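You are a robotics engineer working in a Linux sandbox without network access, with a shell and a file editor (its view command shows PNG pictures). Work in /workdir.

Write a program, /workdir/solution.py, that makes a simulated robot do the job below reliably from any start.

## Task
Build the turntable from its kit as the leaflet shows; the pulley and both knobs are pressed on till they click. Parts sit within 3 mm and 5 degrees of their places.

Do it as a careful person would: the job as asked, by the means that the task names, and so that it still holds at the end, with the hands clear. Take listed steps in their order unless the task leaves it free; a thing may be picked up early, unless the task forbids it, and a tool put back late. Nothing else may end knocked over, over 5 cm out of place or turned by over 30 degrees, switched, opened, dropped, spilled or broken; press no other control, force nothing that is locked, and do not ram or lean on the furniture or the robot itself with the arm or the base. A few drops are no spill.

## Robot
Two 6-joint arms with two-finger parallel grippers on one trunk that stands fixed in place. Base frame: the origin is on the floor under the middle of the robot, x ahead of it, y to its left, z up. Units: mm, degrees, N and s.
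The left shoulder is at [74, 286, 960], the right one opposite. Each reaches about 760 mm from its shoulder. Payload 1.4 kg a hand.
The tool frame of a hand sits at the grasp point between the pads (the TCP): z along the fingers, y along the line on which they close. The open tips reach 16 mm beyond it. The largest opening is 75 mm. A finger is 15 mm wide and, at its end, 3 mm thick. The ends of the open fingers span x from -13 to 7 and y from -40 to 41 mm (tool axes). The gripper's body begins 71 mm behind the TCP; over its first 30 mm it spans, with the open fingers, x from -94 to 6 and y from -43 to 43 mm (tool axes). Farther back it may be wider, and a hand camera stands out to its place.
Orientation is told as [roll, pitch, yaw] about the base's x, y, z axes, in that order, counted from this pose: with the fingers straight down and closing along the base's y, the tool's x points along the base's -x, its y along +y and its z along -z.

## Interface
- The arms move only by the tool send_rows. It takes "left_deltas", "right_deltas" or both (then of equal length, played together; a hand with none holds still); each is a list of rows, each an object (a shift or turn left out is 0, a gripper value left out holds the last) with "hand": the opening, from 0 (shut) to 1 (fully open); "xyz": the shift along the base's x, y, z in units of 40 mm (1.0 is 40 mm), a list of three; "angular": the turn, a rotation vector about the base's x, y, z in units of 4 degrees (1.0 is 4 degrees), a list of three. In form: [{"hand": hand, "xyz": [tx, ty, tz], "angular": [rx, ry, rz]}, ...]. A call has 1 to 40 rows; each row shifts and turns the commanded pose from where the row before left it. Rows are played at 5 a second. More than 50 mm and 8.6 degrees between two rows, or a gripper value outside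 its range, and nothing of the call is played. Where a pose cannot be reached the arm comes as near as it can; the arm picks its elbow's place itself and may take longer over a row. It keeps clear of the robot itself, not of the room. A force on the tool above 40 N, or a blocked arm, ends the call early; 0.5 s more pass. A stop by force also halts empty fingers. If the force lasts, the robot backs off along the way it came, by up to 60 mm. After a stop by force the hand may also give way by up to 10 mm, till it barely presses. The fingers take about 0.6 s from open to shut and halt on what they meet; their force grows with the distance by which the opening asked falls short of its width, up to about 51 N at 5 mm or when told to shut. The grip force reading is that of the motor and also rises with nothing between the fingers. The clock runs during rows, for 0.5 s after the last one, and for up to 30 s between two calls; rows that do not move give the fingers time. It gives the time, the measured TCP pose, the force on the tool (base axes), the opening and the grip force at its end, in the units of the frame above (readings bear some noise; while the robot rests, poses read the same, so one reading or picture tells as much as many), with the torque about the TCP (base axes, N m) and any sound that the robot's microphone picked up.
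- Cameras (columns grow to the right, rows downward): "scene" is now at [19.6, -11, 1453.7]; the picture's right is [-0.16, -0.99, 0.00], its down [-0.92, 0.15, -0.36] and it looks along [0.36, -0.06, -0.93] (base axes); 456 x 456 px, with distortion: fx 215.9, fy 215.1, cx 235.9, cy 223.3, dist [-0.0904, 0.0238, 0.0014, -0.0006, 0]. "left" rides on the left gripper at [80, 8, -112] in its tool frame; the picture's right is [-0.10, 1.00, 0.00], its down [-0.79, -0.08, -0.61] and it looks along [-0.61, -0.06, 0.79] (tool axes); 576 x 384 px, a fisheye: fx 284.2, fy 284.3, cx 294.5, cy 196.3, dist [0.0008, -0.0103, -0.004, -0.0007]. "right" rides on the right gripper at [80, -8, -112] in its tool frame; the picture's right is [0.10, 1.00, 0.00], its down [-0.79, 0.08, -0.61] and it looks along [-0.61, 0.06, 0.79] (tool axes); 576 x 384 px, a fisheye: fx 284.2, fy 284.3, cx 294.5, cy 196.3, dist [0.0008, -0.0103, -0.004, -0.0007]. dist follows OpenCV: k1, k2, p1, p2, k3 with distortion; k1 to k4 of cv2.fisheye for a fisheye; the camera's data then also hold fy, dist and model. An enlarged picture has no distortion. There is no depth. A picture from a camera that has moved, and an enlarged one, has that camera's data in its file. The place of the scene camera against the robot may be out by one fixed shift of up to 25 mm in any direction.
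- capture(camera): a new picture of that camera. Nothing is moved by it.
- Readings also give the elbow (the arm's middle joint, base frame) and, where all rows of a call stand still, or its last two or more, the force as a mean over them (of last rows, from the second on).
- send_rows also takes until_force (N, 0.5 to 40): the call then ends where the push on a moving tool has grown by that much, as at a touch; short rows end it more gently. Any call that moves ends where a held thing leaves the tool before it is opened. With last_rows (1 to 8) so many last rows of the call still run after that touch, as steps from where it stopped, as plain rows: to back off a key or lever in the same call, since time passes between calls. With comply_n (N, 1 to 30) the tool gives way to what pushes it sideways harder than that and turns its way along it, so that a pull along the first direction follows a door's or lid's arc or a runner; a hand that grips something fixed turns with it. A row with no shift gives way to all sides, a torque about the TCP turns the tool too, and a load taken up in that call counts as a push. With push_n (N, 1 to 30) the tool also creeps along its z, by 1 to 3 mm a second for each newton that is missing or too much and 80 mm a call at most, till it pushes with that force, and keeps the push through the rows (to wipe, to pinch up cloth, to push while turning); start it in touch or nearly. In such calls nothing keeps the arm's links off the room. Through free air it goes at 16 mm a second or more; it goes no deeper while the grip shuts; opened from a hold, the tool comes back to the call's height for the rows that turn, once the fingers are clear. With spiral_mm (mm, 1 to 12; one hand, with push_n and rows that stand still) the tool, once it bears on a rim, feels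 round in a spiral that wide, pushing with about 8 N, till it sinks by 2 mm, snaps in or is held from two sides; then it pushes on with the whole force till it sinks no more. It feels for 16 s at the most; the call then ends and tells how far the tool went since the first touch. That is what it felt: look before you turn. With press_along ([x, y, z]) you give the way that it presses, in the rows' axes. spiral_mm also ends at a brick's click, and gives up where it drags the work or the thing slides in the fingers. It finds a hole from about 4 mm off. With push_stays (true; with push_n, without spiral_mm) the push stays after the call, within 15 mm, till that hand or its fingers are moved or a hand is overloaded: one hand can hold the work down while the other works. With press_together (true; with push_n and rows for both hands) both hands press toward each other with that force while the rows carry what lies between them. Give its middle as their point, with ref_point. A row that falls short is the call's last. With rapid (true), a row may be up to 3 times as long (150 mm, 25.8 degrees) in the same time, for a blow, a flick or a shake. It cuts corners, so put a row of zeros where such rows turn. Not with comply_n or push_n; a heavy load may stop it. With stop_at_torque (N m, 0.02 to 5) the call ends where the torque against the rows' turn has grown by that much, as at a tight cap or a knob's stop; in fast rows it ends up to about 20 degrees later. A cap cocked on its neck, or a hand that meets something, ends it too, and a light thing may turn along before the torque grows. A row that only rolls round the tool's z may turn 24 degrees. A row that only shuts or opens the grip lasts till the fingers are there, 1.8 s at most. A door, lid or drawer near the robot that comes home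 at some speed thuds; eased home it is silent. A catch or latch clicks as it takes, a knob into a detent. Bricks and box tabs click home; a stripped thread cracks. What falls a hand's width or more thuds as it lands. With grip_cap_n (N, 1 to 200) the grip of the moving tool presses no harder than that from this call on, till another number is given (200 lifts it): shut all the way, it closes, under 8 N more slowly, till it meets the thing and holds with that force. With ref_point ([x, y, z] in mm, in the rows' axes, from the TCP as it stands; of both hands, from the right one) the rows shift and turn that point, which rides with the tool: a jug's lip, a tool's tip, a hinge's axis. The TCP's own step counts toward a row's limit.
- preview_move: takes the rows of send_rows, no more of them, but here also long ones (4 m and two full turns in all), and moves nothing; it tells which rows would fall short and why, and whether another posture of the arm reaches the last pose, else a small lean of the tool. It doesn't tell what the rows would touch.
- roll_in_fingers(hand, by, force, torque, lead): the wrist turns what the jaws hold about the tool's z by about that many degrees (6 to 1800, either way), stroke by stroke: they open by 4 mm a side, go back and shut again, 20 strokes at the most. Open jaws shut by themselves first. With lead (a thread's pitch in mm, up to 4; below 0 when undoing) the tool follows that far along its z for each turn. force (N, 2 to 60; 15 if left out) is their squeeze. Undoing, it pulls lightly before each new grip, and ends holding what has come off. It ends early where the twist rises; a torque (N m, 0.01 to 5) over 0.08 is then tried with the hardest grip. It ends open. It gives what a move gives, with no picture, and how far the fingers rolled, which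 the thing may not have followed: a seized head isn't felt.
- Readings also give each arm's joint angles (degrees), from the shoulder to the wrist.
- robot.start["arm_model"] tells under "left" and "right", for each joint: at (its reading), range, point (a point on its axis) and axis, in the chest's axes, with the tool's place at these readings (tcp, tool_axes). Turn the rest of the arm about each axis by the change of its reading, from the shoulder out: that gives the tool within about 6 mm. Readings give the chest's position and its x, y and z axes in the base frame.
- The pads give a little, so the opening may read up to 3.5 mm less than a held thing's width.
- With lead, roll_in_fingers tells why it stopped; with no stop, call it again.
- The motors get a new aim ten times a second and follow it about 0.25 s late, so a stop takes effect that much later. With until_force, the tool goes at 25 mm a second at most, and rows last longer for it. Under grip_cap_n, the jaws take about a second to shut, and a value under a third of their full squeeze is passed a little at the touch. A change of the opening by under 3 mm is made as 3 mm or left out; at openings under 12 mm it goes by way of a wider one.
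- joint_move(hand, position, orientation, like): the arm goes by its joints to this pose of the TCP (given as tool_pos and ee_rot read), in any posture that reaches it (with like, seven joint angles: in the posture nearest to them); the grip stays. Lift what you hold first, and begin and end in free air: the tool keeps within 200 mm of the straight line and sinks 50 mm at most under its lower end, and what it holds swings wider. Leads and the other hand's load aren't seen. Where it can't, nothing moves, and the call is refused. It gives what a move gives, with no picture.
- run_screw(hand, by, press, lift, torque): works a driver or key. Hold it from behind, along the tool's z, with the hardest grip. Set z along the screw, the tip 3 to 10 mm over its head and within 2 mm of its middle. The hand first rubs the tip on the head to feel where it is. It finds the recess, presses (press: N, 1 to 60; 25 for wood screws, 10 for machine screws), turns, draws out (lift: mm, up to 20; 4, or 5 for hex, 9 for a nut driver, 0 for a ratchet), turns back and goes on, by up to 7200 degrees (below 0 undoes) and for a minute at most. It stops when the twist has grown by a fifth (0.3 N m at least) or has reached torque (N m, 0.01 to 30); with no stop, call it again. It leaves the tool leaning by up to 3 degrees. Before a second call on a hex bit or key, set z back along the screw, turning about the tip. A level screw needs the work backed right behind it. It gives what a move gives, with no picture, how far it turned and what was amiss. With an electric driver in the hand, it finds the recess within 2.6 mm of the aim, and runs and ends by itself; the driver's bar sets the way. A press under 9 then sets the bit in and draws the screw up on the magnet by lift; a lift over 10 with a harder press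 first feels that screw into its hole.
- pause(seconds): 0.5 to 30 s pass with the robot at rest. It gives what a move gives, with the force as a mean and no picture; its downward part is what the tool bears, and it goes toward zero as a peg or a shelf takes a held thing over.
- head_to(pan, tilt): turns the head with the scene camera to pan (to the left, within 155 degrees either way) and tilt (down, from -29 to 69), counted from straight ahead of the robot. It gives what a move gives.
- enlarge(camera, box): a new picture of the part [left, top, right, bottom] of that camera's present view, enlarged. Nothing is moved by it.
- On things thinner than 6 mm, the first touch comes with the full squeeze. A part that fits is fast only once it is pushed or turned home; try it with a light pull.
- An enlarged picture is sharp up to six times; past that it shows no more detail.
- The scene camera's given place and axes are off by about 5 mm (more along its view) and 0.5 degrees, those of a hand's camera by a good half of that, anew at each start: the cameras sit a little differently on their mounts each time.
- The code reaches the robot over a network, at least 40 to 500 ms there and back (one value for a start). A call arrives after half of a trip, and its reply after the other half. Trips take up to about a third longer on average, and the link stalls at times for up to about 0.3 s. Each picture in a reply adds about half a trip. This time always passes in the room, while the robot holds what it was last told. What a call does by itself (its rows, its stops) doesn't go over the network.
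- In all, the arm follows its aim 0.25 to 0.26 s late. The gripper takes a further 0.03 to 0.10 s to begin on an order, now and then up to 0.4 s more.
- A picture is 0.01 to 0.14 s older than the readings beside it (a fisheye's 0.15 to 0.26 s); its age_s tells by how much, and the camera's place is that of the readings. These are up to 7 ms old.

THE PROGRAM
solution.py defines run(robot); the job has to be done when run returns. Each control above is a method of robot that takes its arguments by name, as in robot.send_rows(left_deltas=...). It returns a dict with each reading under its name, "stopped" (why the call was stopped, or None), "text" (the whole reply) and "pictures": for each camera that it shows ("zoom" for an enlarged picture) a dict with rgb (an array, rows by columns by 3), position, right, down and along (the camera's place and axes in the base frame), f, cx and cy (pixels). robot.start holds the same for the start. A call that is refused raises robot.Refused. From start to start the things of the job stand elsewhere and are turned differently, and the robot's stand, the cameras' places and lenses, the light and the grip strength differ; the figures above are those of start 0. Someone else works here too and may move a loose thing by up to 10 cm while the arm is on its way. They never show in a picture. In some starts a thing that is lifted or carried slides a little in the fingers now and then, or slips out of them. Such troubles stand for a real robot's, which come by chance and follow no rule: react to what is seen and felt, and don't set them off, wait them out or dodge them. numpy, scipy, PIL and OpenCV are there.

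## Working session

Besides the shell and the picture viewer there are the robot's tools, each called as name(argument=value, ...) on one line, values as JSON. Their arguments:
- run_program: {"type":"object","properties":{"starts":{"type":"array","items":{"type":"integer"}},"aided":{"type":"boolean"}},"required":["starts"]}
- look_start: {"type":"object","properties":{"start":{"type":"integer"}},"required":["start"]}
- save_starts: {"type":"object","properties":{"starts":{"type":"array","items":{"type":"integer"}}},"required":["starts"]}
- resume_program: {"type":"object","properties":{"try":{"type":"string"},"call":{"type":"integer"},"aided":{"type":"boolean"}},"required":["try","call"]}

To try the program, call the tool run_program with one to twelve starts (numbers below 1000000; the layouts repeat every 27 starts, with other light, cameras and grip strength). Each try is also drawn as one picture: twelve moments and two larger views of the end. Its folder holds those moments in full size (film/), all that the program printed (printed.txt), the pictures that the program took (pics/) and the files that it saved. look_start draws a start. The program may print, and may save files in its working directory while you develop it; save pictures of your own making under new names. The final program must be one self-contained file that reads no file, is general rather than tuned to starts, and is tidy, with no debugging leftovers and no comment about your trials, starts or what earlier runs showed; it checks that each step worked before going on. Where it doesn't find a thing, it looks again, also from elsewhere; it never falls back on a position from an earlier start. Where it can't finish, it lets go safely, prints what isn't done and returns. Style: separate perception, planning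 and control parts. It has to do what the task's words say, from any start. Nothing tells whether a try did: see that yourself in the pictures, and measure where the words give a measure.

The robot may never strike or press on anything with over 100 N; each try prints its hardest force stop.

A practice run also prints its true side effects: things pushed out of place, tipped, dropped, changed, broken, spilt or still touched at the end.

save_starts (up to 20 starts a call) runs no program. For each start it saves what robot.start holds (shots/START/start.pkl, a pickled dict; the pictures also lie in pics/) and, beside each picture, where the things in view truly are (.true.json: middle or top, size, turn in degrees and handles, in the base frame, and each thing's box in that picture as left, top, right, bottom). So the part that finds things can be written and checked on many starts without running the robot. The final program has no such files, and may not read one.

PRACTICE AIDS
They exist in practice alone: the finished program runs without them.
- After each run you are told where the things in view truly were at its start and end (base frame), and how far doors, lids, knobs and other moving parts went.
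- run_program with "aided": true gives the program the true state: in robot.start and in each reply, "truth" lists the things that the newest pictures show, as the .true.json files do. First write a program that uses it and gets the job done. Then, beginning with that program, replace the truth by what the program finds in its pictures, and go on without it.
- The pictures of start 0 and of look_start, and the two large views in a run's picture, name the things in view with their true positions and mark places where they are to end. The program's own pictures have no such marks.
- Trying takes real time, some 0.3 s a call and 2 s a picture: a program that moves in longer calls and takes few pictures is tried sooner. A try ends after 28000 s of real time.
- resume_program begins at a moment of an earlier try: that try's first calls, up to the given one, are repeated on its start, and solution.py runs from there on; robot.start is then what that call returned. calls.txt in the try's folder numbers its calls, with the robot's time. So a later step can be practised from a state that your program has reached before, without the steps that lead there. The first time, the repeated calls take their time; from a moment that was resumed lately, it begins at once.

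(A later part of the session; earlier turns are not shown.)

```bash
cd /workdir; cat src/g_find.py; cat exp/dev.py; cat tools/kinds.py; cat tools/dev.sh
```

```text
# ============================================================================
# Perception: finding the board, the plinth and the parts
# ============================================================================

BOARD_HEIGHT = 759.0
TABLE_AREA = np.array([[-230.0, -495.0], [310.0, 495.0]])
FIXTURES = [Thing(BOARD, np.eye(4), "board"), Thing(HOLDERS, np.eye(4), "holders")]
BARE_TABLE = Thing(Shape([block((2000, 2000), TABLE_Z - 300, TABLE_Z, None)]), np.eye(4), "table")
TABLE = Thing(Shape([*BARE_TABLE.shape.solids, block(2 * BOARD_HALF, -300, 0, None)]), np.eye(4), "table and board")
BEYOND = Thing(Shape([block((400, 2000), TABLE_Z, 110, None, (490, 0))]), np.eye(4), "whatever stands further back")


def lattice(low, high, step, height=0.0):
    xs, ys = (np.arange(a, b + 1e-6, step) for a, b in zip(low, high))
    return np.stack(np.meshgrid(xs, ys, [height], indexing="ij"), -1)[:, :, 0]


def find_board(view):
    """Set the view's pose in the world by the green board; returns how well its edges fit."""
    step = 5.0
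    view.pose = view.told
    grid = lattice((-50, -1000), (1150, 1000), step, BOARD_HEIGHT)
    pixels = view.project(grid)
    red, green, blue = np.moveaxis(sample(view.tone, pixels), -1, 0)
    greenness = np.clip((green - red + 0.25) / 0.2, 0, 1) * (green > blue + 0.05) * view.holds(pixels)
    window = lattice((-350, -520), (350, 520), step)
    best = (-np.inf, None)
    for yaw in range(-15, 16, 3):
        out = (np.abs(window @ turn(Z, yaw))[..., :2] - BOARD_HALF).max(-1)
        kernel = ((out > -40) & (out < -6)).astype(np.float32) - ((out > -6) & (out < 25))
        merit = cv2.filter2D(greenness.astype(np.float32), -1, kernel, borderType=cv2.BORDER_CONSTANT)
        if merit.max() > best[0]:
            best = (merit.max(), pose(turn(Z, yaw), grid.reshape(-1, 3)[merit.argmax()]))
    view.pose = inverse(best[1]) @ view.told
    return locate_camera([view], FIXTURES[:1], spread(6, 0.5, 12, 2), np.zeros(3), step=3, tries=4000).score


def find_leaflet(view):
    """The leaflet that leans behind the board, by its white margin against the wood."""
    warmth = np.ascontiguousarray(view.tone[..., 0] - view.tone[..., 2])
    margins = []
    for half, low in ((207, 4), (214, -6)):
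        points = [(0, side * half, z) for side in (-1, 1) for z in range(10, 80, 10)]
        margins.append(apply(LEAFLET_LEAN, points + [(0, y, low) for y in range(-200, 201, 25)]))
    feet = lattice((BOARD_HALF[0], -250), (280, 250), 3, TABLE_Z + 2).reshape(-1, 3)
    best = (-np.inf, None)
    for yaw in np.arange(-7.5, 8, 1.5):
        inside, outside = (sample(warmth, view.project(feet[:, None] + m @ turn(Z, -yaw))) for m in margins)
        merit = np.clip(outside - inside, -0.3, 0.3).mean(1) - inside.mean(1)
        if merit.max() > best[0]:
            best = (merit.max(), pose(turn(Z, yaw), feet[merit.argmax()]))
    return Thing(LEAFLET, best[1], "leaflet")


def resting(shape, rotation, level=0.0):
    """The pose of a shape that is turned so, has its middle over the origin and touches that level."""
    middle = rotation @ shape.middle
    return pose(rotation, (-middle[0], -middle[1], level - (shape.skin @ rotation[2]).min()))


def standing_poses(kind):
    if kind == "plinth":
        return [pose(turn(Z, yaw)) for yaw in range(0, 180, 3)]
    yaws = {"platter": range(0, 90, 5), "rest": range(0, 180, 15), "tone arm": range(0, 360, 4)}.get(kind, [0])
    return [resting(SHAPES[kind], turn(Z, yaw)) for yaw in yaws]


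def any_poses(kind):
    """Poses in which a part stands, leans on the board's edge, lies or stands on its head."""
    poses = standing_poses(kind)
    if kind in ("platter", "mat"):
        return poses + [resting(SHAPES[kind], turn(Z, yaw) @ turn(Y, 8), TABLE_Z) for yaw in range(0, 360, 40)]
    if kind == "tone arm":
        tips = [turn(Y, roll) for roll in (-90, 60, 160)]
    elif kind == "rest":
        tips = [turn(X, 90), turn(Y, 90)]
    else:
        tips = [turn(Y, LYING_TILT.get(kind, 90))] + [turn(Y, 70 if kind == "spindle" else 95)] * (kind in LYING_TILT)
    rotations = [turn(Z, yaw) @ tip for tip in tips for yaw in range(0, 360, 8 if SHAPES[kind].radius > 30 else 18)]
    poses += [resting(SHAPES[kind], rotation) for rotation in rotations]
    if SHAPES[kind].radius < 30:
        poses += [resting(SHAPES[kind], turn(Z, yaw) @ turn(Y, tilt), TABLE_Z)
                  for tilt in (20, 35) for yaw in range(0, 360, 45)]
        poses.append(resting(SHAPES[kind], turn(X, 180)))
    return poses


def pose_doubt(thing, shift, tilt):
    """How far a thing may be off; round things need no turn about their axis."""
    return spread(shift, tilt, spin=tilt * (thing.name in SYMMETRY), axes=thing.pose[:3, :3])


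def upended(thing):
    return thing.moved(turned_about(np.eye(4), turn(thing.pose[:3, 0], 180), thing.middle))


def righted(thing):
    return thing.moved(turned_about(np.eye(4), align(thing.pose[:3, 2], Z), thing.middle))


def gap_under(thing, supports):
    points = apply(thing.pose, thing.shape.skin)
    return float(min(support.distance(points).min() for support in supports))


def at_board_edge(thing):
    return abs((np.abs(thing.middle[:2]) - BOARD_HALF).max()) < min(thing.shape.radius, 30) + 6


def overlap(a, b):
    """How deep two things would stand in each other."""
    if norm(a.middle - b.middle) > a.shape.radius + b.shape.radius:
        return 0.0
    depths = [-second.distance(apply(first.pose, first.shape.core)).min() for first, second in ((a, b), (b, a))]
    return max(depths)


@cache
def look_of(shape, bearing):
    """Edge points and then face points of a shape from far off, the edges' tangents and the faces' colours."""
    eye = shape.middle + 900 * unit(bearing)
    spacing = max(3.0, shape.radius / 16)
    points, tangents, _ = shape.edges(eye, spacing)
    apart = np.unique(np.floor(points / (0.8 * spacing)), axis=0, return_index=True)[1]
    inner, materials = shape.faces(eye, 16)
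    return np.vstack([points[apart], inner]), tangents[apart], np.array([list(COLOURS).index(m) for m in materials])


class Search:
    """Looks for things all over a view whose pose is known."""

    def __init__(self, view, area=TABLE_AREA):
        self.view, self.area = view, area
        self.free = np.ones((view.height, view.width), np.uint8)
        self.screens, self._layers = [], {}
        xx, xy, yy = np.moveaxis(view.steps, -1, 0)
        self.edges = []
        for angle in np.arange(8) * np.pi / 8:
            c, s = np.float32([np.cos(angle), np.sin(angle)])
            across = xx * (c * c) + xy * (2 * c * s) + yy * (s * s)
            power = np.maximum(across - 4 * (xx + yy - across), 0)
            self.edges.append((255 * power / (power + 1.5)).astype(np.uint8))
        pixels = view.project(lattice(20 - BOARD_HALF, BOARD_HALF - 20, 10))
        board = sample(view.tone, pixels[view.holds(pixels)]) if view.holds(pixels).any() else view.tone[0]
        greenness = board[:, 1] - board[:, 0]
        tone = view.tone - np.median(board[greenness > np.percentile(greenness, 90) - 0.1], 0)
        shades = (tone.mean(2), tone[..., 0] - tone[..., 1], tone[..., 1] - tone[..., 2])
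        self.colours = {}
        for material, ranges in COLOURS.items():
            out = sum((np.clip(shade, *limits) - shade) ** 2 / np.float32(soft ** 2)
                      for shade, limits, soft in zip(shades, ranges, (0.3, 0.06, 0.08)))
            self.colours[material] = (255 * np.exp(-out)).astype(np.uint8)
        self.colours["brass"] = np.maximum(self.colours["brass"], self.colours["gleaming brass"])

    def explain(self, thing):
        """Leave the part of the picture that a known thing takes up out of further scans."""
        if thing.name == "leaflet":
            self.screens = [thing]
            thing = thing.moved(pose(None, 50 * (thing.pose @ LEAFLET_LEAN)[:3, 2]))
        for solid in thing.shape.solids:
            corners = self.view.project(apply(thing.pose @ solid.frame, Shape.rim_points(solid)))
            if not any(hole.half[0] > 30 for hole in solid.holes):
                hull = cv2.convexHull(np.rint(np.clip(corners, -9999, 9999)).astype(np.int32))
                cv2.polylines(self.free, [hull], True, 0, 3)
                if solid.material not in ("wood", "cork"):
                    cv2.fillConvexPoly(self.free, hull, 0)
        self._layers = {}

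    def layers(self, reach):
        """For each direction, how near an edge is, less what is common round there; then the colours."""
        if reach not in self._layers:
            disc = cv2.getStructuringElement(cv2.MORPH_ELLIPSE, (2 * reach + 1,) * 2)
            near = [cv2.blur(cv2.dilate(edge * self.free, disc), (reach | 1,) * 2) for edge in self.edges]
            near = [cv2.addWeighted(n, 1, cv2.blur(n, (12 * reach + 1,) * 2), -0.8, 0) for n in near]
            self._layers[reach] = np.array(near + [colour * self.free for colour in self.colours.values()])
        return self._layers[reach]

    def scan(self, shape, poses, count):
        """The places where the shape, shifted about in one of the poses, matches best."""
        view, found = self.view, []
        slack = max(1.8, 0.04 * shape.radius)
        size = min(50 * slack, 0.3 * view.eye[2])
        cell = np.float32(lattice((-size / 2,) * 2, (size / 2,) * 2, 1.1 * slack).reshape(-1, 3))
        busy = cv2.blur((np.max(self.edges, 0) > 200) * self.free * np.float32(1), (41, 41))
        layers = self.layers(int(np.ceil(0.7 * slack * view.focal[0] / view.eye[2])))
        for centre in lattice(self.area[0] + size / 2, self.area[1] + size / 2, size).reshape(-1, 3):
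            middles = view.project(centre + cell + apply(poses[0], shape.middle))
            shifts = cell[view.holds(middles) & ((sample(busy, middles) > 0.03) | (shape.radius > 120))]
            for screen in self.screens:
                shifts = shifts[~screen.hides(view.eye, centre + shifts, 0)]
            for where in poses if len(shifts) else ():
                where = shifted(where, centre)
                pixels, slopes, layer, weights = self._pattern(shape, where)
                column, row = (np.int32(np.clip(shifts[:, :2] @ slopes[..., k] + pixels[:, k], 0, limit - 1))
                               for k, limit in enumerate((view.width, view.height)))
                merits = layers.take((layer * view.height + row) * view.width + column) @ weights
                for _ in range(2):
                    best = merits.argmax()
                    found.append((merits[best], shifted(where, shifts[best])))
                    merits[np.abs(shifts - shifts[best]).max(1) < 8 * slack] = 0
        kept = []
        for _, where in sorted(found, key=lambda entry: -entry[0])[:40 * count]:
            if sum(norm(apply(where, shape.middle) - apply(k, shape.middle)) < 8 * slack for k in kept) < 1 + count // 5:
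                kept.append(where)
        return kept[:count]

    def _pattern(self, shape, where):
        """Points to look at, the layer to look in for each, and their weights."""
        bearing = np.rint(5 * unit((self.view.eye - where[:3, 3]) @ where[:3, :3] - shape.middle))
        points, tangents, colours = look_of(shape, tuple(bearing))
        points, count = apply(where, points), len(tangents)
        pixels, *nudged = self.view.project(points + np.array([[0 * X], [X], [Y], [Z]]))
        slopes = np.array(nudged) - pixels
        runs = np.einsum("na,ank->nk", tangents @ where[:3, :3].T, slopes[:, :count])
        layer = np.concatenate([np.rint(np.arctan2(runs[:, 0], -runs[:, 1]) * 8 / np.pi) % 8, colours + 8])
        weights = np.where(layer < 8, 0.75 / count, 0.25 / len(colours))
        return np.float32(pixels + 0.5), np.float32(slopes[:2]), np.int32(layer), np.float32(weights)

    def likeness(self, thing, others):
        """How well the colours in the picture suit the thing, from 0 to 1."""
        points, materials = thing.shape.faces(apply(inverse(thing.pose), self.view.eye), 120)
        points, materials = apply(thing.pose, points), np.array(materials)
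        shown = ~np.any([other.hides(self.view.eye, points, 0) for other in others], 0)
        kinds, counts = np.unique(materials[shown], return_counts=True)
        shares = [sample(self.colours[kind], self.view.project(points[shown & (materials == kind)])).mean()
                  / (130 if kind in MIRRORING else 200) for kind in kinds]
        return np.minimum(shares, 1) @ np.sqrt(counts) / max(np.sqrt(counts).sum(), 1)

    def land(self, thing, supports):
        """Move a thing along the line of sight till it touches one of the supports."""
        ray = unit(thing.middle - self.view.eye)
        thing = thing.moved(pose(None, ray * (110 - thing.middle[2]) / ray[2]))
        for _ in range(12):
            thing = thing.moved(pose(None, ray * gap_under(thing, supports)))
        return thing

    def weigh(self, thing, known, refuted):
        """Fit a guess closely, on whatever may bear it; returns its merit and the thing.

        The merit is less where such a guess has failed before.
        """
        supports = [BARE_TABLE, TABLE] + [k for k in known if k.name in ("plinth", "mat", "platter")]
        best, last = (0.0, thing), np.inf
        for some in (supports[1:], supports[1:2], supports[:1]):
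            landed = self.land(thing, some)
            foot = np.array([*landed.middle[:2], landed.bottom])
            balanced = len(some) == 1 or min(support.distance(foot) for support in some) < 3
            if balanced and landed.bottom < last - 2 and gap_under(landed, supports) > -4:
                best, last = max(best, self._settle(landed, known, some), key=lambda way: way[0]), landed.bottom
        merit, thing = best
        failures = [norm(wrong.middle - thing.middle) < 15 for wrong in refuted if wrong.name == thing.name]
        return merit - 0.03 * len(failures) - 0.1 * sum(failures), thing

    def _settle(self, thing, known, supports):
        for shift, tilt in ((1.5, 100 / thing.shape.radius), (0.7, 50 / thing.shape.radius)):
            thing = self.land(thing, supports)
            doubt = pose_doubt(thing, shift * max(1, thing.shape.radius / 50), tilt)
            ray = unit(thing.middle - self.view.eye)
            doubt[:3] -= np.outer(ray, ray) @ doubt[:3]
            fit = Fit([self.view], [thing], doubt, known, tries=500, step=2.5)
            thing = thing.moved(fit.motion)
        in_view = self.view.holds(self.view.project(apply(thing.pose, thing.shape.skin))).mean()
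        on_table = np.all((thing.middle[:2] > TABLE_AREA[0]) & (thing.middle[:2] < TABLE_AREA[1]))
        if on_table * in_view * fit.count < max(15, 0.4 * len(Outline(self.view, [thing], step=2.5).points)):
            return 0.0, thing
        own = sample(self.free, fit.outlines[0].pixels).mean()
        leans_on_nothing = 0.5 < abs(thing.pose[2, 2]) < 0.97 and not at_board_edge(thing)
        usual = 0.92 + 0.08 * thing.pose[2, 2] - 0.1 * leans_on_nothing
        return fit.score * usual * min(1, 0.5 + 0.7 * own) * (0.45 + 0.55 * self.likeness(thing, known)), thing

    def plinth(self, last=None, fitted=()):
        """The plinth; the parts that were fitted to it where it last stood hide some of it."""
        deck = Shape([block(DECK_SIZE, 10, DECK_Z, "wood", rims=TOP)])
        guesses = [shifted(where @ pose(turn(Z, yaw)), shift * X)
                   for where, yaw, shift in product(self.scan(deck, standing_poses("plinth"), 2), (0, 180), (0, 16))]
        best = (0.45, None)
        for where in guesses + ([last.pose] if last else []):
            thing = Thing(PLINTH, where, "plinth")
            for doubt in (spread(6, 0, 0, 1.5), spread(2, 0, 0, 0.7)):
                covers = [part.moved(thing.pose @ inverse(last.pose)) for part in fitted]
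                fit = Fit([self.view], [thing], doubt, covers, tries=1000, step=2.5)
                thing = thing.moved(fit.motion)
            best = max(best, (fit.score, thing), key=lambda entry: entry[0])
        print("   plinth", round(best[0], 2))  # DEV
        return best[1]

    def parts(self, kinds, known, guesses=(), refuted=()):
        """As many as can be found of the listed parts, standing ones first; the guesses get some credit."""
        known, wanted, found = list(known), list(kinds), []
        weighed = [(merit + 0.05, thing) for merit, thing in (self.weigh(guess, known, refuted) for guess in guesses)]
        for poses, count, enough in ((standing_poses, 3, 0.62), (any_poses, 12, 0.45)):
            for thing in known[1:]:
                self.explain(thing)
            for kind in sorted(set(wanted)):
                places = self.scan(SHAPES[kind], poses(kind), count + wanted.count(kind) - 1)
                weighed += [self.weigh(Thing(SHAPES[kind], where, kind), known, refuted) for where in places]
            self.weighed = weighed  # DEV
            for merit, thing in sorted(weighed, key=lambda entry: -entry[0] - 0.001 * entry[1].shape.radius):
                if merit > enough and thing.name in wanted and all(overlap(thing, k) < 2.5 for k in known[2:]):
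                    wanted.remove(thing.name)
                    thing.merit = merit  # DEV
                    thing.seen_from = self.view.eye
                    known.append(thing)
                    found.append(thing)
        return found


# ---- development wrapper ----
import pickle, time, traceback, sys
np.set_printoptions(precision=1, suppress=True, linewidth=200)
class Log:
    def __init__(self, robot):
        self.r=robot; self.start=robot.start; self.Refused=robot.Refused; self.log=[('start',{},self.strip(robot.start))]; self.last=robot.start
    def strip(self, r):
        r=dict(r); r['pictures']={c:{k:v for k,v in p.items() if k!='rgb'} for c,p in r.get('pictures',{}).items()}; return r
    def __getattr__(self, n):
        def f(**k):
            r=getattr(self.r,n)(**k); self.log.append((n,k,self.strip(r)))
            for c,p in r.get('pictures',{}).items(): p['id']=(len(self.log)-1,c)
            if 'left_tool_pos' in r: self.last=r
            extra={a:b for a,b in r.items() if a not in self.start and 'mean' not in a and 'allow a turn' not in a and a not in('truth','stops so far') and 'stopped in' not in a}
            if r['stopped'] or 'heard' in r or (extra and n=='send_rows'): say('!!',(r['stopped'] or '')[:75],*extra.values())
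            return r
        return f
LOG=None; FITS=[]; STACK=[]; MARK=[0]
def say(*a): print('%4d %4.0f'%(len(LOG.log)-1,LOG.last['clock']),*a,flush=True)
def wrap_method(cls,name,after=None):
    inner=getattr(cls,name)
    def f(self,*a,**k):
        STACK.append(name); n=len(FITS); t=time.process_time()
        try: r=inner(self,*a,**k)
        finally: STACK.pop()
        if after: after(self,r,FITS[n:],time.process_time()-t,*a)
        return r
    setattr(cls,name,f)
_vi=View.__init__
def _view(self,p): _vi(self,p); self.id=p.get('id')
View.__init__=_view
_fi=Fit.__init__
def _fit(self,views,things,doubt,others=(),pivot=None,**k):
    _fi(self,views,things,doubt,others,pivot,**k)
    if 'survey' not in STACK and 'search' not in STACK and 'mistaken' not in STACK and CAM:
        c=CAM[0]
        FITS.append(dict(n=len(FITS),what=STACK[-1] if STACK else '',stack=list(STACK),views=[(v.id,v.pose) for v in views],things=[(t.name,t.pose) for t in things],others=[(t.name,t.pose) for t in others],doubt=doubt,pivot=pivot,k=k,motion=self.motion,score=self.score,count=self.count,error=self.error,gap=c.arm.gap,mount=c.mount,side=c.arm.side,hand=c.arm.hand))
Fit.__init__=_fit
CAM=[]
wrap_method(HandCamera,'_place',lambda s,*a: CAM.__setitem__(slice(None),[s]))
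def sc(F): return '#%d '%F[0]['n']+','.join('%.2f'%f['score'] for f in F)+'/%d'%F[-1]['count'] if F else ''
def tl(p): return '%s t%.1f'%(p[:3,3],angle_between(p[:3,2],Z))
def hd(h): return '%s ax%s'%(h[:3,3],np.degrees([np.arctan2(h[0,2],-h[2,2]),np.arcsin(h[1,2])]))
wrap_method(SceneCamera,'survey',lambda s,r,F,t,*a: say('survey',r,'%.0fs'%t,tl(s.bench.plinth.pose),'%.1f'%yaw_of(s.bench.plinth.pose),'; '.join('%s %s t%.0f %.2f'%(p.name,p.middle.round().astype(int),angle_between(p.pose[:3,2],Z),getattr(p,'merit',0)) for p in s.bench.loose),'MISSING',s.bench.missing()) if r else say('survey failed'))
wrap_method(HandCamera,'calibrate',lambda s,r,F,t,*a: say('  mount',sc(F),s.mount[:3,3]))
wrap_method(HandCamera,'locate',lambda s,r,F,t,*a: say('    loc',sc(F),s.arm.hand[:3,3],'d',(s.arm.hand-s.before)[:3,3],'%.1f'%angle_of(s.arm.hand@inverse(s.before)),'F',s.arm.force,'gap',s.arm.gap))
wrap_method(HandCamera,'inspect',lambda s,r,F,t,p,*a: say('  inspect',r,sc(F),p.name,tl(p.pose)))
wrap_method(HandCamera,'track',lambda s,r,F,t,p,*a: say('    track',r,sc(F),tl(p.pose),'free',tl(F[0]['motion']@F[0]['things'][0][1])))
wrap_method(HandCamera,'measure_held',lambda s,r,F,t,*a: say('    held',sc(F),hd(s.arm.held),'at',tl(s.arm.part.pose)))
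wrap_method(HandCamera,'find_seat',lambda s,r,F,t,seat: r is not None and say('  seat',sc(F),r[:3,3],(r-s.bench.place_of(seat))[:2,3]))
wrap_method(HandCamera,'measure_fitted')
wrap_method(Router,'first_leg',lambda s,r,F,t,w,*a: say('  leg',s.kind,r.side,hd(inverse(r.grip)),'lean %.0f'%angle_between((r.part@r.grip)[:3,2],-Z),'cost %.1f'%r.cost,'b',s.breadth,'%.1fs'%t))
wrap_method(Router,'next_place',lambda s,r,F,t,side,held,*a: say('  next',r[0] is not None and tl(r[0])+' lean %.0f'%angle_between((r[0]@inverse(held))[:3,2],-Z),r[1],'%.1fs'%t))
wrap_method(Hand,'travel',lambda s,r,F,t,*a: plan_path.lack>1 and say('  travel LACK %.1f'%plan_path.lack))
wrap_method(Hand,'_line_up',lambda s,r,F,t,w: say('  lined',(s.arm.part.pose-w)[:3,3],np.degrees(turn_vector((s.arm.part.pose@inverse(w))[:3,:3])),len([f for f in F if f['what']=='locate'])))
wrap_method(Hand,'_lower',lambda s,r,F,t,w,h,*a: say('  lower to %.1f at'%(h-w[2,3]),(s.arm.part.pose-w)[:3,3],np.degrees(turn_vector((s.arm.part.pose@inverse(w))[:3,:3])),'F',s.arm.force,'CLICK' if s.robot.clicked else ''))
wrap_method(Hand,'_press',lambda s,r,F,t,w,f,*a: say('  press',f,'F',s.arm.force,'over',(s.arm.read-s.arm.aim)[:3,3],'at',(s.arm.part.pose-w)[:3,3],'CLICK' if s.robot.clicked else ''))
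wrap_method(Hand,'check_fit',lambda s,r,F,t,p,w: say('  check',p.name,r,sc([f for f in F if f['what']!='locate']),(p.pose-w)[:3,3],'%.1f'%angle_of(p.pose@inverse(w))))
wrap_method(HandCamera,'search',lambda s,r,F,t,spot,*a: say('  SEARCH',spot,'%.0fs'%t,'; '.join('%s %s t%.0f %.2f'%(p.name,p.middle.round().astype(int),angle_between(p.pose[:3,2],Z),p.merit) for p in s.bench.loose if norm(p.seen_from-s.wide.eye)<1),'MISSING',s.bench.missing()))
_mi=mistaken
def mistaken(v,p,o):
    STACK.append('mistaken'); r=_mi(v,p,o); STACK.pop(); S=mistaken.scores
    if S: say('  kinds','MISTAKEN' if r else '',p.name,'%.2f'%S[p.name],'%s %.2f'%max([i for i in S.items() if i[0]!=p.name],key=lambda i:i[1]))
    return r
wrap_method(Hand,'insert',lambda s,r,F,t,seat,w: r or say('  RETRY',seat.label))
wrap_method(Arm,'grip',lambda s,r,F,t,*a: say('  grip',s.gap,LOG.last[s.side+'_gripper_force'],hd(s.held)))
for _n in ('pick','set_down','approach'): wrap_method(Hand,_n)
_se=Setback.__init__
def _setback(s,*a): Exception.__init__(s,*a); say('SETBACK',*a)
Setback.__init__=_setback
_run=run
def run(robot):
    global LOG
    LOG=Log(robot); t=time.process_time()
    try: _run(LOG)
    except Exception: traceback.print_exc(file=sys.stdout)
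    finally:
        pickle.dump((LOG.log,FITS),open('log.pkl','wb'))
        say('cpu %.0f'%(time.process_time()-t)); print(' '*3000)
import sys; sys.path.insert(0,'/workdir/tools')
from lib import *
for d in sys.argv[1:]:
    r=Run(d); out=[]; t0=time.time()
    for f,g in zip(r.fits,r.fits[1:]):
        if f['stack'][-2:]==['inspect','track'] and g['stack'][-2:]!=['inspect','track'] and f['things'][0][0] in LOOK_ALIKE:
            f,V,T,O=r.fit(f['n']); p=T[0].moved(f['motion']); m=mistaken(V,stand(p,V[0].eye) or p,O)
            k,b=max([i for i in mistaken.scores.items() if i[0]!=p.name],key=lambda i:i[1])
            out.append('%s%s %d/%s %d'%('#%d!! '%f['n'] if m else '',p.name[:4],100*mistaken.scores[p.name],k[:2],100*b))
    print(d,'%.1fs'%((time.time()-t0)/len(out)),', '.join(out))
cd /workdir; cat src/[a-z]_*.py exp/dev.py > solution.py; python3 -c "import solution"
```

```bash
cd /workdir; cat src/j_control.py src/k_hand.py src/l_job.py src/z_run.py; grep -n "mistaken" -A14 bak/src_012/g_find.py | head -40
```

```text
# ============================================================================
# Control: the link to the robot, and one arm
# ============================================================================

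ROW_SHIFT, ROW_TURN = 40.0, 4.0
STILL = {"xyz": [0.0] * 3, "angular": [0.0] * 3}


class Setback(Exception):
    """A step didn't work out; it may be tried again after a new look."""


class Slip(Setback):
    """The held part has left the fingers."""


class Link:
    """The robot's controls. It listens for clicks, and makes a setback of a refusal."""

    def __init__(self, robot):
        self.robot, self.start, self.clicked = robot, robot.start, False

    def __getattr__(self, control):
        def call(**arguments):
            try:
                reply = getattr(self.robot, control)(**arguments)
            except self.robot.Refused as refusal:
                raise Setback(f"{control} was refused: {refusal}") from None
            self.clicked |= any(sound in str(reply.get("heard")) for sound in ("snap", "click"))
            return reply
        return call


class Arm:
    """Moves one hand to poses in the world, and keeps track of what it holds."""

    def __init__(self, robot, side):
        self.robot, self.side = robot, side
        self.model = ArmModel(np.add(robot.start["chest position"], ARM_ROOTS[side]))
        self.part = self.held = self.width = None
        self._note(robot.start)
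        self.aim = self.read        # the reading at which the arm would come to rest in free air

    @property
    def posture(self):
        return self.model.kinematics.posture(self.read)

    @property
    def hand(self):
        return self.model.hand_at(self.posture)

    def follow(self, path, gap=None, touching=False):
        """Go through hand poses; the fingers narrow before that, or widen after it."""
        rows, last = [], self.aim
        for aim in self.model.kinematics.tool(self.model.posture_for(np.array(path))[0]):
            shift, spin = (aim - last)[:3, 3], np.degrees(turn_vector(aim[:3, :3] @ last[:3, :3].T))
            count = int(max(norm(shift) / 48, norm(spin) / 8.4)) + 1
            rows += [{"xyz": (shift / ROW_SHIFT / count).tolist(), "angular": (spin / ROW_TURN / count).tolist()}] * count
            last = aim
        if gap is not None and abs(gap - self.gap) > 3:
            rows.insert(0 if gap < self.gap else len(rows), {**STILL, "hand": float(gap / FULL_GAP)})
        if self._play(rows + [STILL]) and not touching:
            self.aim = between(self.aim, self.read, 0.4 if norm((self.aim - self.read)[:3, 3]) < 8 else 0.9)

    def go(self, goal, pace=30.0, stir=0.0, **options):
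        """Go straight to a pose, and there once round a level circle with the radius of the stir."""
        start = self.model.hand_at(self.model.kinematics.posture(self.aim))
        circle = [shifted(goal, stir * turn(Z, angle)[:, 0]) for angle in range(0, 361, 45) if stir]
        self.follow(straight(start, goal, pace)[:-1] + circle + [goal], **options)

    def rise_to(self, height):
        """Go straight up at first, and then as the arm's reach allows."""
        start = self.hand
        clear = shifted(start, 20 * Z)
        if self.model.posture_for(clear)[1] <= 0:
            clear = raised(self.model, start, 20)
        top = raised(self.model, clear, max(height - clear[2, 3], 5))
        self.follow(straight(start, clear, 10) + straight(clear, top, 20))

    def ease_off(self):
        self.go(self.hand, 6, touching=True)

    def grip(self, part, grip, width):
        self._play([{**STILL, "hand": 0.0}, STILL, STILL])
        if not width - 4.5 < self.gap < width + 2.5:
            self.let_go(max(self.gap, width) + LEAST_OPENING)
            raise Setback(f"the fingers didn't close on the {part.name}")
        held = inverse(self.hand) @ part.pose
        self.part, self.held, self.width = part, shifted(held, -apply(held @ grip, PINCH)[1] * Y), width

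    def let_go(self, gap):
        self.part = None
        self._play([{**STILL, "hand": float(min(gap / FULL_GAP, 1))}, STILL, STILL])

    def _play(self, rows):
        """Send rows and keep track of the aim; returns whether all of them were played."""
        for first in range(0, len(rows), 40):
            some, force = rows[first:first + 40], self.force
            reply = self.robot.send_rows(**{f"{self.side}_deltas": some})
            self._note(reply)
            short = re.search(r"out of reach.*?row (\d+)", reply["text"])
            for row in some[:int(short[1])] if short else some:
                motion = np.concatenate([ROW_SHIFT * np.array(row["xyz"]), ROW_TURN * np.array(row["angular"])])
                self.aim = twist(motion, self.aim[:3, 3]) @ self.aim
            self.model.travel(sum(40 * norm(row["xyz"]) + 12 * norm(row["angular"]) for row in some), norm(self.force - force))
            if self.stopped:
                self._note({**self.robot.pause(seconds=1), "stopped": self.stopped})
                self.aim = self.read
            if self.part and self.gap < 2.5:
                name, self.part = self.part.name, None
                raise Slip(f"the {name} slipped out of the fingers")
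            if self.stopped or short:
                return False
        return True

    def _note(self, reply):
        turned = Rotation.from_euler("xyz", reply[f"{self.side}_ee_rot"], degrees=True).as_matrix()
        self.read = pose(turned @ FINGERS_DOWN, reply[f"{self.side}_tool_pos"])
        self.gap = float(reply[f"{self.side}_finger_gap"])
        self.force = np.array(reply[f"{self.side}_wrist_force"], float)
        self.stopped = reply.get("stopped")
        if self.part:
            self.part.pose = self.hand @ self.held


# ============================================================================
# Control: what a hand can do
# ============================================================================

OFF_AXIS = 3.0      # a part that is seen this far off the axis of its seat isn't on it


class Hand:
    """An arm with its camera."""

    PARKED = np.array([55.0, 5, 96, 79, 0, 55])

    def __init__(self, robot, side, bench):
        self.robot, self.bench, self.arm = robot, bench, Arm(robot, side)
        self.camera = HandCamera(robot, self.arm, bench)
        self.model = self.arm.model
        self.outward = np.sign(ARM_ROOTS[side][1])
        self.calibrated = False
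        self.taken_from = None

    def travel(self, goal, gap=None):
        arm = self.arm
        load = apply(arm.held, arm.part.shape.hull) if arm.part else np.zeros((0, 3))
        width = min(arm.gap, gap or FULL_GAP)
        arm.follow(plan_path(self.model, arm.hand, goal, width, load, self.bench.obstacles(arm.part)), gap)
        if norm((arm.hand - goal)[:3, 3]) > 15:
            raise Setback(f"the {arm.side} hand didn't get where it was to go")

    def park(self):
        """Take the arm aside, out of the scene camera's view and the other arm's way."""
        goal = self.model.hand_at(self.PARKED * (self.outward, 1, 1, 1, 1, self.outward))
        if norm((self.arm.hand - goal)[:3, 3]) < 20:
            return
        if self.bench.trunk:
            self.travel(goal)
        else:
            self.arm.follow(swing(self.model, self.arm.hand, goal))

    def withdraw(self):
        """Get the hand clear of whatever it is at."""
        arm = self.arm
        if not arm.part and arm.gap < 10:
            arm.let_go(arm.gap + 14)
        bottom = arm.part.bottom if arm.part else arm.hand[2, 3] - 17
        if bottom < ABOVE_PARTS:
            arm.rise_to(arm.hand[2, 3] + min(ABOVE_PARTS - bottom, 55))

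    def calibrate(self):
        """Learn the camera's and the arm's errors from high over the board."""
        for bearing in (-20, 0, -35):
            self.model.forget()
            scores = []
            for doubt, lean, roll, reach in ((4, 14, 0, 430), (1, 22, 50, 440), (0, 18, -50, 400)):
                heading = turn(Z, self.outward * (bearing + roll / 4))
                rotation = heading @ turn(Y, -lean) @ turn(Z, -self.outward * roll) @ FINGERS_DOWN
                self.travel(pose(rotation, (*(self.model.root + reach * heading[:, 0])[:2], 170)), FULL_GAP)
                if doubt:
                    self.camera.calibrate(doubt)
                scores.append(self.camera.locate(12000))
            self.calibrated = min(scores) > 0.33
            if self.calibrated:
                return
        raise Setback(f"the {self.arm.side} camera can't make out the board")

    def approach(self, part, leg):
        """Go over a part and look at it closely; returns whether it is there."""
        goal = part.pose @ leg.grip
        self.travel(raised(self.model, goal, max(35, part.top + 30 - goal[2, 3])), self._opening(part, leg))
        self.camera.locate()
        return self.camera.inspect(part)

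    def pick(self, part, leg):
        arm = self.arm
        self.travel(shifted(part.pose @ leg.grip, HOVER * Z), self._opening(part, leg))
        for step in range(6):
            self.camera.locate()
            if not self.camera.track(part):
                raise Setback(f"the {part.name} is no longer where it was")
            if step == 5 or norm((part.pose @ leg.grip - arm.hand)[:3, 3]) < 1.1 + 0.15 * step:
                break
            arm.go(part.pose @ leg.grip, 6)
        arm.grip(part, leg.grip, leg.width)
        self.taken_from = part.pose
        arm.go(shifted(arm.hand, LIFT * Z), 8)
        self._check_load()

    def carry(self, where):
        self.travel(where @ inverse(self.arm.held))
        self._look_at_load()

    def set_down(self, where):
        """Lower the held part onto the board and let go of it; returns whether it is then seen there."""
        arm, part = self.arm, self.arm.part
        arm.go(shifted(where, 3 * Z) @ inverse(arm.held), 5)
        self._look_at_load()
        for excess in (1.5, 3.5):
            if self._lower(where, where[2, 3] - excess) < where[2, 3] + 0.8:
                break
        self.release(part)
        self.camera.locate()
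        part.seen_from = self.camera.wide.eye
        return self.camera.inspect(part)

    def release(self, part):
        arm = self.arm
        arm.ease_off()
        arm.let_go(opening_for(arm.hand, arm.width, self.bench.obstacles(part), 16))
        arm.rise_to(part.top + 26)

    def insert(self, seat, where):
        """Try to bring the held part into its seat, turned as given; where that fails, it is lifted off again."""
        arm, part = self.arm, self.arm.part
        self.robot.clicked = False
        home = self.camera.find_seat(seat)
        if home is None:
            raise Setback("the plinth is no longer where it was")
        home = home @ inverse(self.bench.place_of(seat)) @ where
        self._line_up(shifted(home, (seat.entry - seat.home + 2.5) * Z))
        if self._engage(seat, home) and self._slide_home(seat, home):
            return True
        arm.ease_off()
        arm.go(shifted(arm.hand, (seat.entry + 8 - part.pose[2, 3]) * Z), 5, touching=True)
        return False

    def check_fit(self, part, where):
        """Whether a part that was let go sits as given; None if that can't be told."""
        scores = []
        for _ in range(2):
            part.pose = where
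            self.camera.locate()
            score, found = self.camera.measure_fitted(part)
            if score > 0.5:
                part.pose, miss = found.pose, (found.pose - where)[:3, 3]
                return max(norm(miss[:2]), miss[2]) < 2.8 and angle_of(part.pose @ inverse(where)) < 4.5
            scores.append(score)
            self.arm.rise_to(self.arm.hand[2, 3] + 35)
        return None if max(scores) > 0.25 else False

    def _opening(self, part, leg):
        return opening_for(part.pose @ leg.grip, leg.width, self.bench.obstacles(part), 28)

    def _look_at_load(self):
        self.camera.locate()
        return self.camera.measure_held()

    def _check_load(self):
        if not (self._look_at_load() or self._look_at_load()):
            raise Setback(f"the {self.arm.part.name} can't be made out in the fingers")

    def _line_up(self, where):
        arm, part = self.arm, self.arm.part
        for step in range(4):
            arm.go(where @ inverse(arm.held), 5)
            self._check_load()
            if norm(self._miss(where)) < 0.8 + 0.2 * step and angle_of(part.pose @ inverse(where)) < 1:
                return

    def _miss(self, where):
        return (self.arm.part.pose - where)[:3, 3] * (1, 1, 0)

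    def _lower(self, where, height, stir=0.0, look=True):
        """Aim the held part at a pose, but with its foot at the height; returns the height that it gets to."""
        arm = self.arm
        arm.go(shifted(where, (height - where[2, 3]) * Z) @ inverse(arm.held), 3, stir, touching=True)
        if look:
            self._look_at_load()
        return arm.part.pose[2, 3]

    def _engage(self, seat, home):
        """Get the part onto its pin or into its hole. Where it meets the rim, it is slid along that."""
        arm, offset = self.arm, np.zeros(3)
        host_is_firm = seat.host != "tone arm"
        for stir in (0, 0, 0, 1.5, 2, 2.5) if host_is_firm else (0, 0):
            held, aim = arm.held, min(arm.part.pose[2, 3], seat.entry) - 5.5
            height = self._lower(shifted(home, offset), aim, stir)
            if height < seat.entry - (4 if height < aim + 3.2 else 6):
                return norm(self._miss(home)) < OFF_AXIS
            if norm(self._miss(home)) > 6 or norm((arm.held - held)[:3, 3]) > 2:
                break
            offset -= host_is_firm * self._miss(home)
        return False

    def _slide_home(self, seat, home):
        """Lower the part till it stops, and press it on from there; returns whether it is home."""
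        arm, part = self.arm, self.arm.part
        heights = np.linspace(part.pose[2, 3], seat.home - 4.5, int((part.pose[2, 3] - seat.home) / 9) + 3)
        for aim in heights[1:]:
            if self._lower(home, aim, look=False) > aim + 4 or self.robot.clicked:
                break
        for force in (6, 9, 12, 15, None):
            self._look_at_load()
            rest = part.pose[2, 3] - seat.home
            if self.robot.clicked or norm(self._miss(home)) > OFF_AXIS:
                break
            if rest < (5 if seat.clicks else 0.6 + 0.1 * (force or 20)):
                return not seat.clicks or self._click(home)
            if force:
                self._press(shifted(home, max(rest - 8, 0) * Z), force, 1.5)
        return self.robot.clicked

    def _press(self, where, force, stir=0.0):
        self.arm.go(self.model.pushing(where @ inverse(self.arm.held), where[:3, 3], force), 5, stir, touching=True)

    def _click(self, home):
        """Press harder and harder till the part clicks."""
        for force in range(6, 40, 4):
            if self.robot.clicked or self.arm.stopped or self.arm.force[2] > 34:
                break
            self._press(home, force)
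        return self.robot.clicked


# ============================================================================
# The job
# ============================================================================

class Builder:
    """Builds the turntable step by step, as the leaflet shows."""

    TRIES = 14          # for each part, counting stops on the way
    SEARCH_RADIUS = 85

    def __init__(self, robot):
        self.robot, self.bench = Link(robot), Bench()
        self.scene = SceneCamera(self.robot, self.bench)
        self.hands = {side: Hand(self.robot, side, self.bench) for side in ARM_ROOTS}
        self.router = None
        self.failed = []        # the legs that didn't work for the part in hand

    def build(self):
        """Fit the parts in their order, as far as that works, and get the hands clear."""
        for seat in BUILD_ORDER:
            if not self.fit(seat):
                break
            print(f"{seat.label}: fitted")
        for _ in range(3):
            try:
                self.clear_hands()
                break
            except Setback as setback:
                print(setback)
        left = [seat.label for seat in BUILD_ORDER if seat.label not in self.bench.fitted]
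        print("Not done: " + ", ".join(left) if left else "The turntable is built.")

    def fit(self, seat):
        in_doubt, spots = False, self.spots()
        self.bench.refuted, self.failed = [], []
        for _ in range(self.TRIES):
            try:
                if in_doubt or not self.loose(seat):
                    self.take_stock()
                    in_doubt = False
                if not (self.loose(seat) or self.search(seat, spots)):
                    print(f"{seat.label}: can't be found")
                    break
                if self.deliver(seat, *self.take(seat)):
                    return True
            except Setback as setback:
                print(f"{seat.label}: {setback}")
                in_doubt = True
        return False

    def loose(self, seat):
        return [part for part in self.bench.loose if part.name == seat.kind]

    def use(self, side):
        """That hand, with the other one out of its way."""
        for other in set(self.hands) - {side}:
            self.hands[other].park()
        return self.hands[side]

    def clear_hands(self):
        """Put down what is held, and take both arms aside."""
        for side, hand in self.hands.items():
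            if self.bench.trunk:
                hand.withdraw()
            if hand.arm.part:
                where = self.router.next_place(side, hand.arm.held, hand.arm.width, to_seat=False)[0]
                where = hand.taken_from if where is None else where
                hand.carry(shifted(where, HOVER * Z))
                hand.set_down(where)
            hand.park()

    def take_stock(self):
        """Look over the whole table; the first time, also tie the arms to what is seen."""
        self.clear_hands()
        if not any(self.scene.survey(pan) for pan in (0, 12, -12)):
            raise Setback("the plinth can't be found")
        if not self.bench.trunk:
            self.bench.trunk = Thing(TRUNK, self.scene.base @ pose(None, self.robot.start["chest position"]), "trunk")
            for hand in self.hands.values():
                hand.model.base = self.scene.base
        for side, hand in self.hands.items():
            if not hand.calibrated:
                self.use(side).calibrate()
                self.bench.trunk.pose[:2, 3] += (hand.model.root - apply(self.bench.trunk.pose, ARM_ROOTS[side]))[:2] / 2

    def spots(self):
        """Places to look at: twice over the table, the second time with an open mind."""
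        for _ in range(2):
            yield from spots_to_search(self.bench, self.scene.eye, self.SEARCH_RADIUS)
            self.bench.refuted = []

    def search(self, seat, spots):
        """Look at one spot after the other with the hands' cameras; returns whether a part for the seat turned up."""
        for spot in chain([part.middle * (1, 1, 0) for part in self.bench.lost if part.name == seat.kind], spots):
            ways = {side: lookout(hand.model, hand.camera.mount, spot, self.bench.obstacles())
                    for side, hand in self.hands.items()}
            side = min(ways, key=lambda name: ways[name][0])
            if np.isfinite(ways[side][0]):
                hand = self.use(side)
                hand.travel(ways[side][1])
                hand.camera.locate(4000)
                hand.camera.search(spot, self.SEARCH_RADIUS)
            if self.loose(seat):
                return True
        return False

    def take(self, seat):
        """Pick up the part that is easiest to bring to the seat; returns the hand that holds it, and its leg."""
        models = {side: hand.model for side, hand in self.hands.items()}
        routers = {part: Router(seat.kind, self.bench.place_of(seat), seat.entry - seat.home + HOVER, models,
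                                self.bench.obstacles(part), self.failed) for part in self.loose(seat)}

        def plan(choices, inertia):
            hands = {side: each.arm.hand for side, each in self.hands.items()}
            ways = [(choice, routers[choice].first_leg(choice, hands, inertia)) for choice in choices]
            choice, way = min(ways, key=lambda entry: entry[1].cost)
            if np.isinf(way.cost):
                self.bench.refute(choice)
                raise Setback(f"the {choice.name} can't be gripped where it seems to be")
            choice.pose = way.part
            return choice, way

        part, leg = plan(routers, 0.6)
        self.router = routers[part]
        for inertia in (1.5, 5, 15):
            hand = self.use(leg.side)
            if not hand.approach(part, leg):
                self.bench.refute(part)
                raise Setback(f"the {part.name} isn't where it was seen")
            leg = plan([part], inertia)[1]
            if hand.arm.side == leg.side and angle_of(leg.part @ leg.grip @ inverse(hand.arm.hand)) < 25:
                break
        hand = self.use(leg.side)
        try:
            hand.pick(part, leg)
        except Setback:
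            self.failed.append(leg)
            raise
        return hand, leg

    def deliver(self, seat, hand, leg):
        """Take the held part to its seat or to a stop on the way; returns whether it is fitted."""
        arm, part = hand.arm, hand.arm.part
        for _ in range(6):
            held = arm.held
            where, at_seat = self.router.next_place(arm.side, held, arm.width)
            where = hand.taken_from if where is None else where
            hand.carry(shifted(where, (HOVER + at_seat * (seat.entry - seat.home)) * Z))
            if norm((arm.held - held)[:3, 3]) > 2 or angle_of(arm.held @ inverse(held)) > 3:
                continue
            if not at_seat:
                if not hand.set_down(where):
                    raise Setback(f"the {part.name} isn't where it was set down")
                return False
            try:
                if hand.insert(seat, where):
                    return self.accept(seat, hand, part, where)
            except Slip as slip:
                print(f"{seat.label}: {slip}")
                return self.accept(seat, hand, part, where)
        self.failed.append(leg)
        raise Setback(f"the {seat.label} doesn't go home")

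    def accept(self, seat, hand, part, where):
        """Let go of a part at its seat and look at it; returns whether it is fitted."""
        brought_home = hand.arm.part is part
        hand.release(part)
        sits = hand.check_fit(part, where)
        if not (self.robot.clicked if seat.clicks else brought_home if sits is None else sits):
            print(f"{seat.label}: doesn't sit right")
            return False
        part.pose = where
        self.bench.loose.remove(part)
        self.bench.fitted[seat.label] = part
        return True


def run(robot):
    Builder(robot).build()
```

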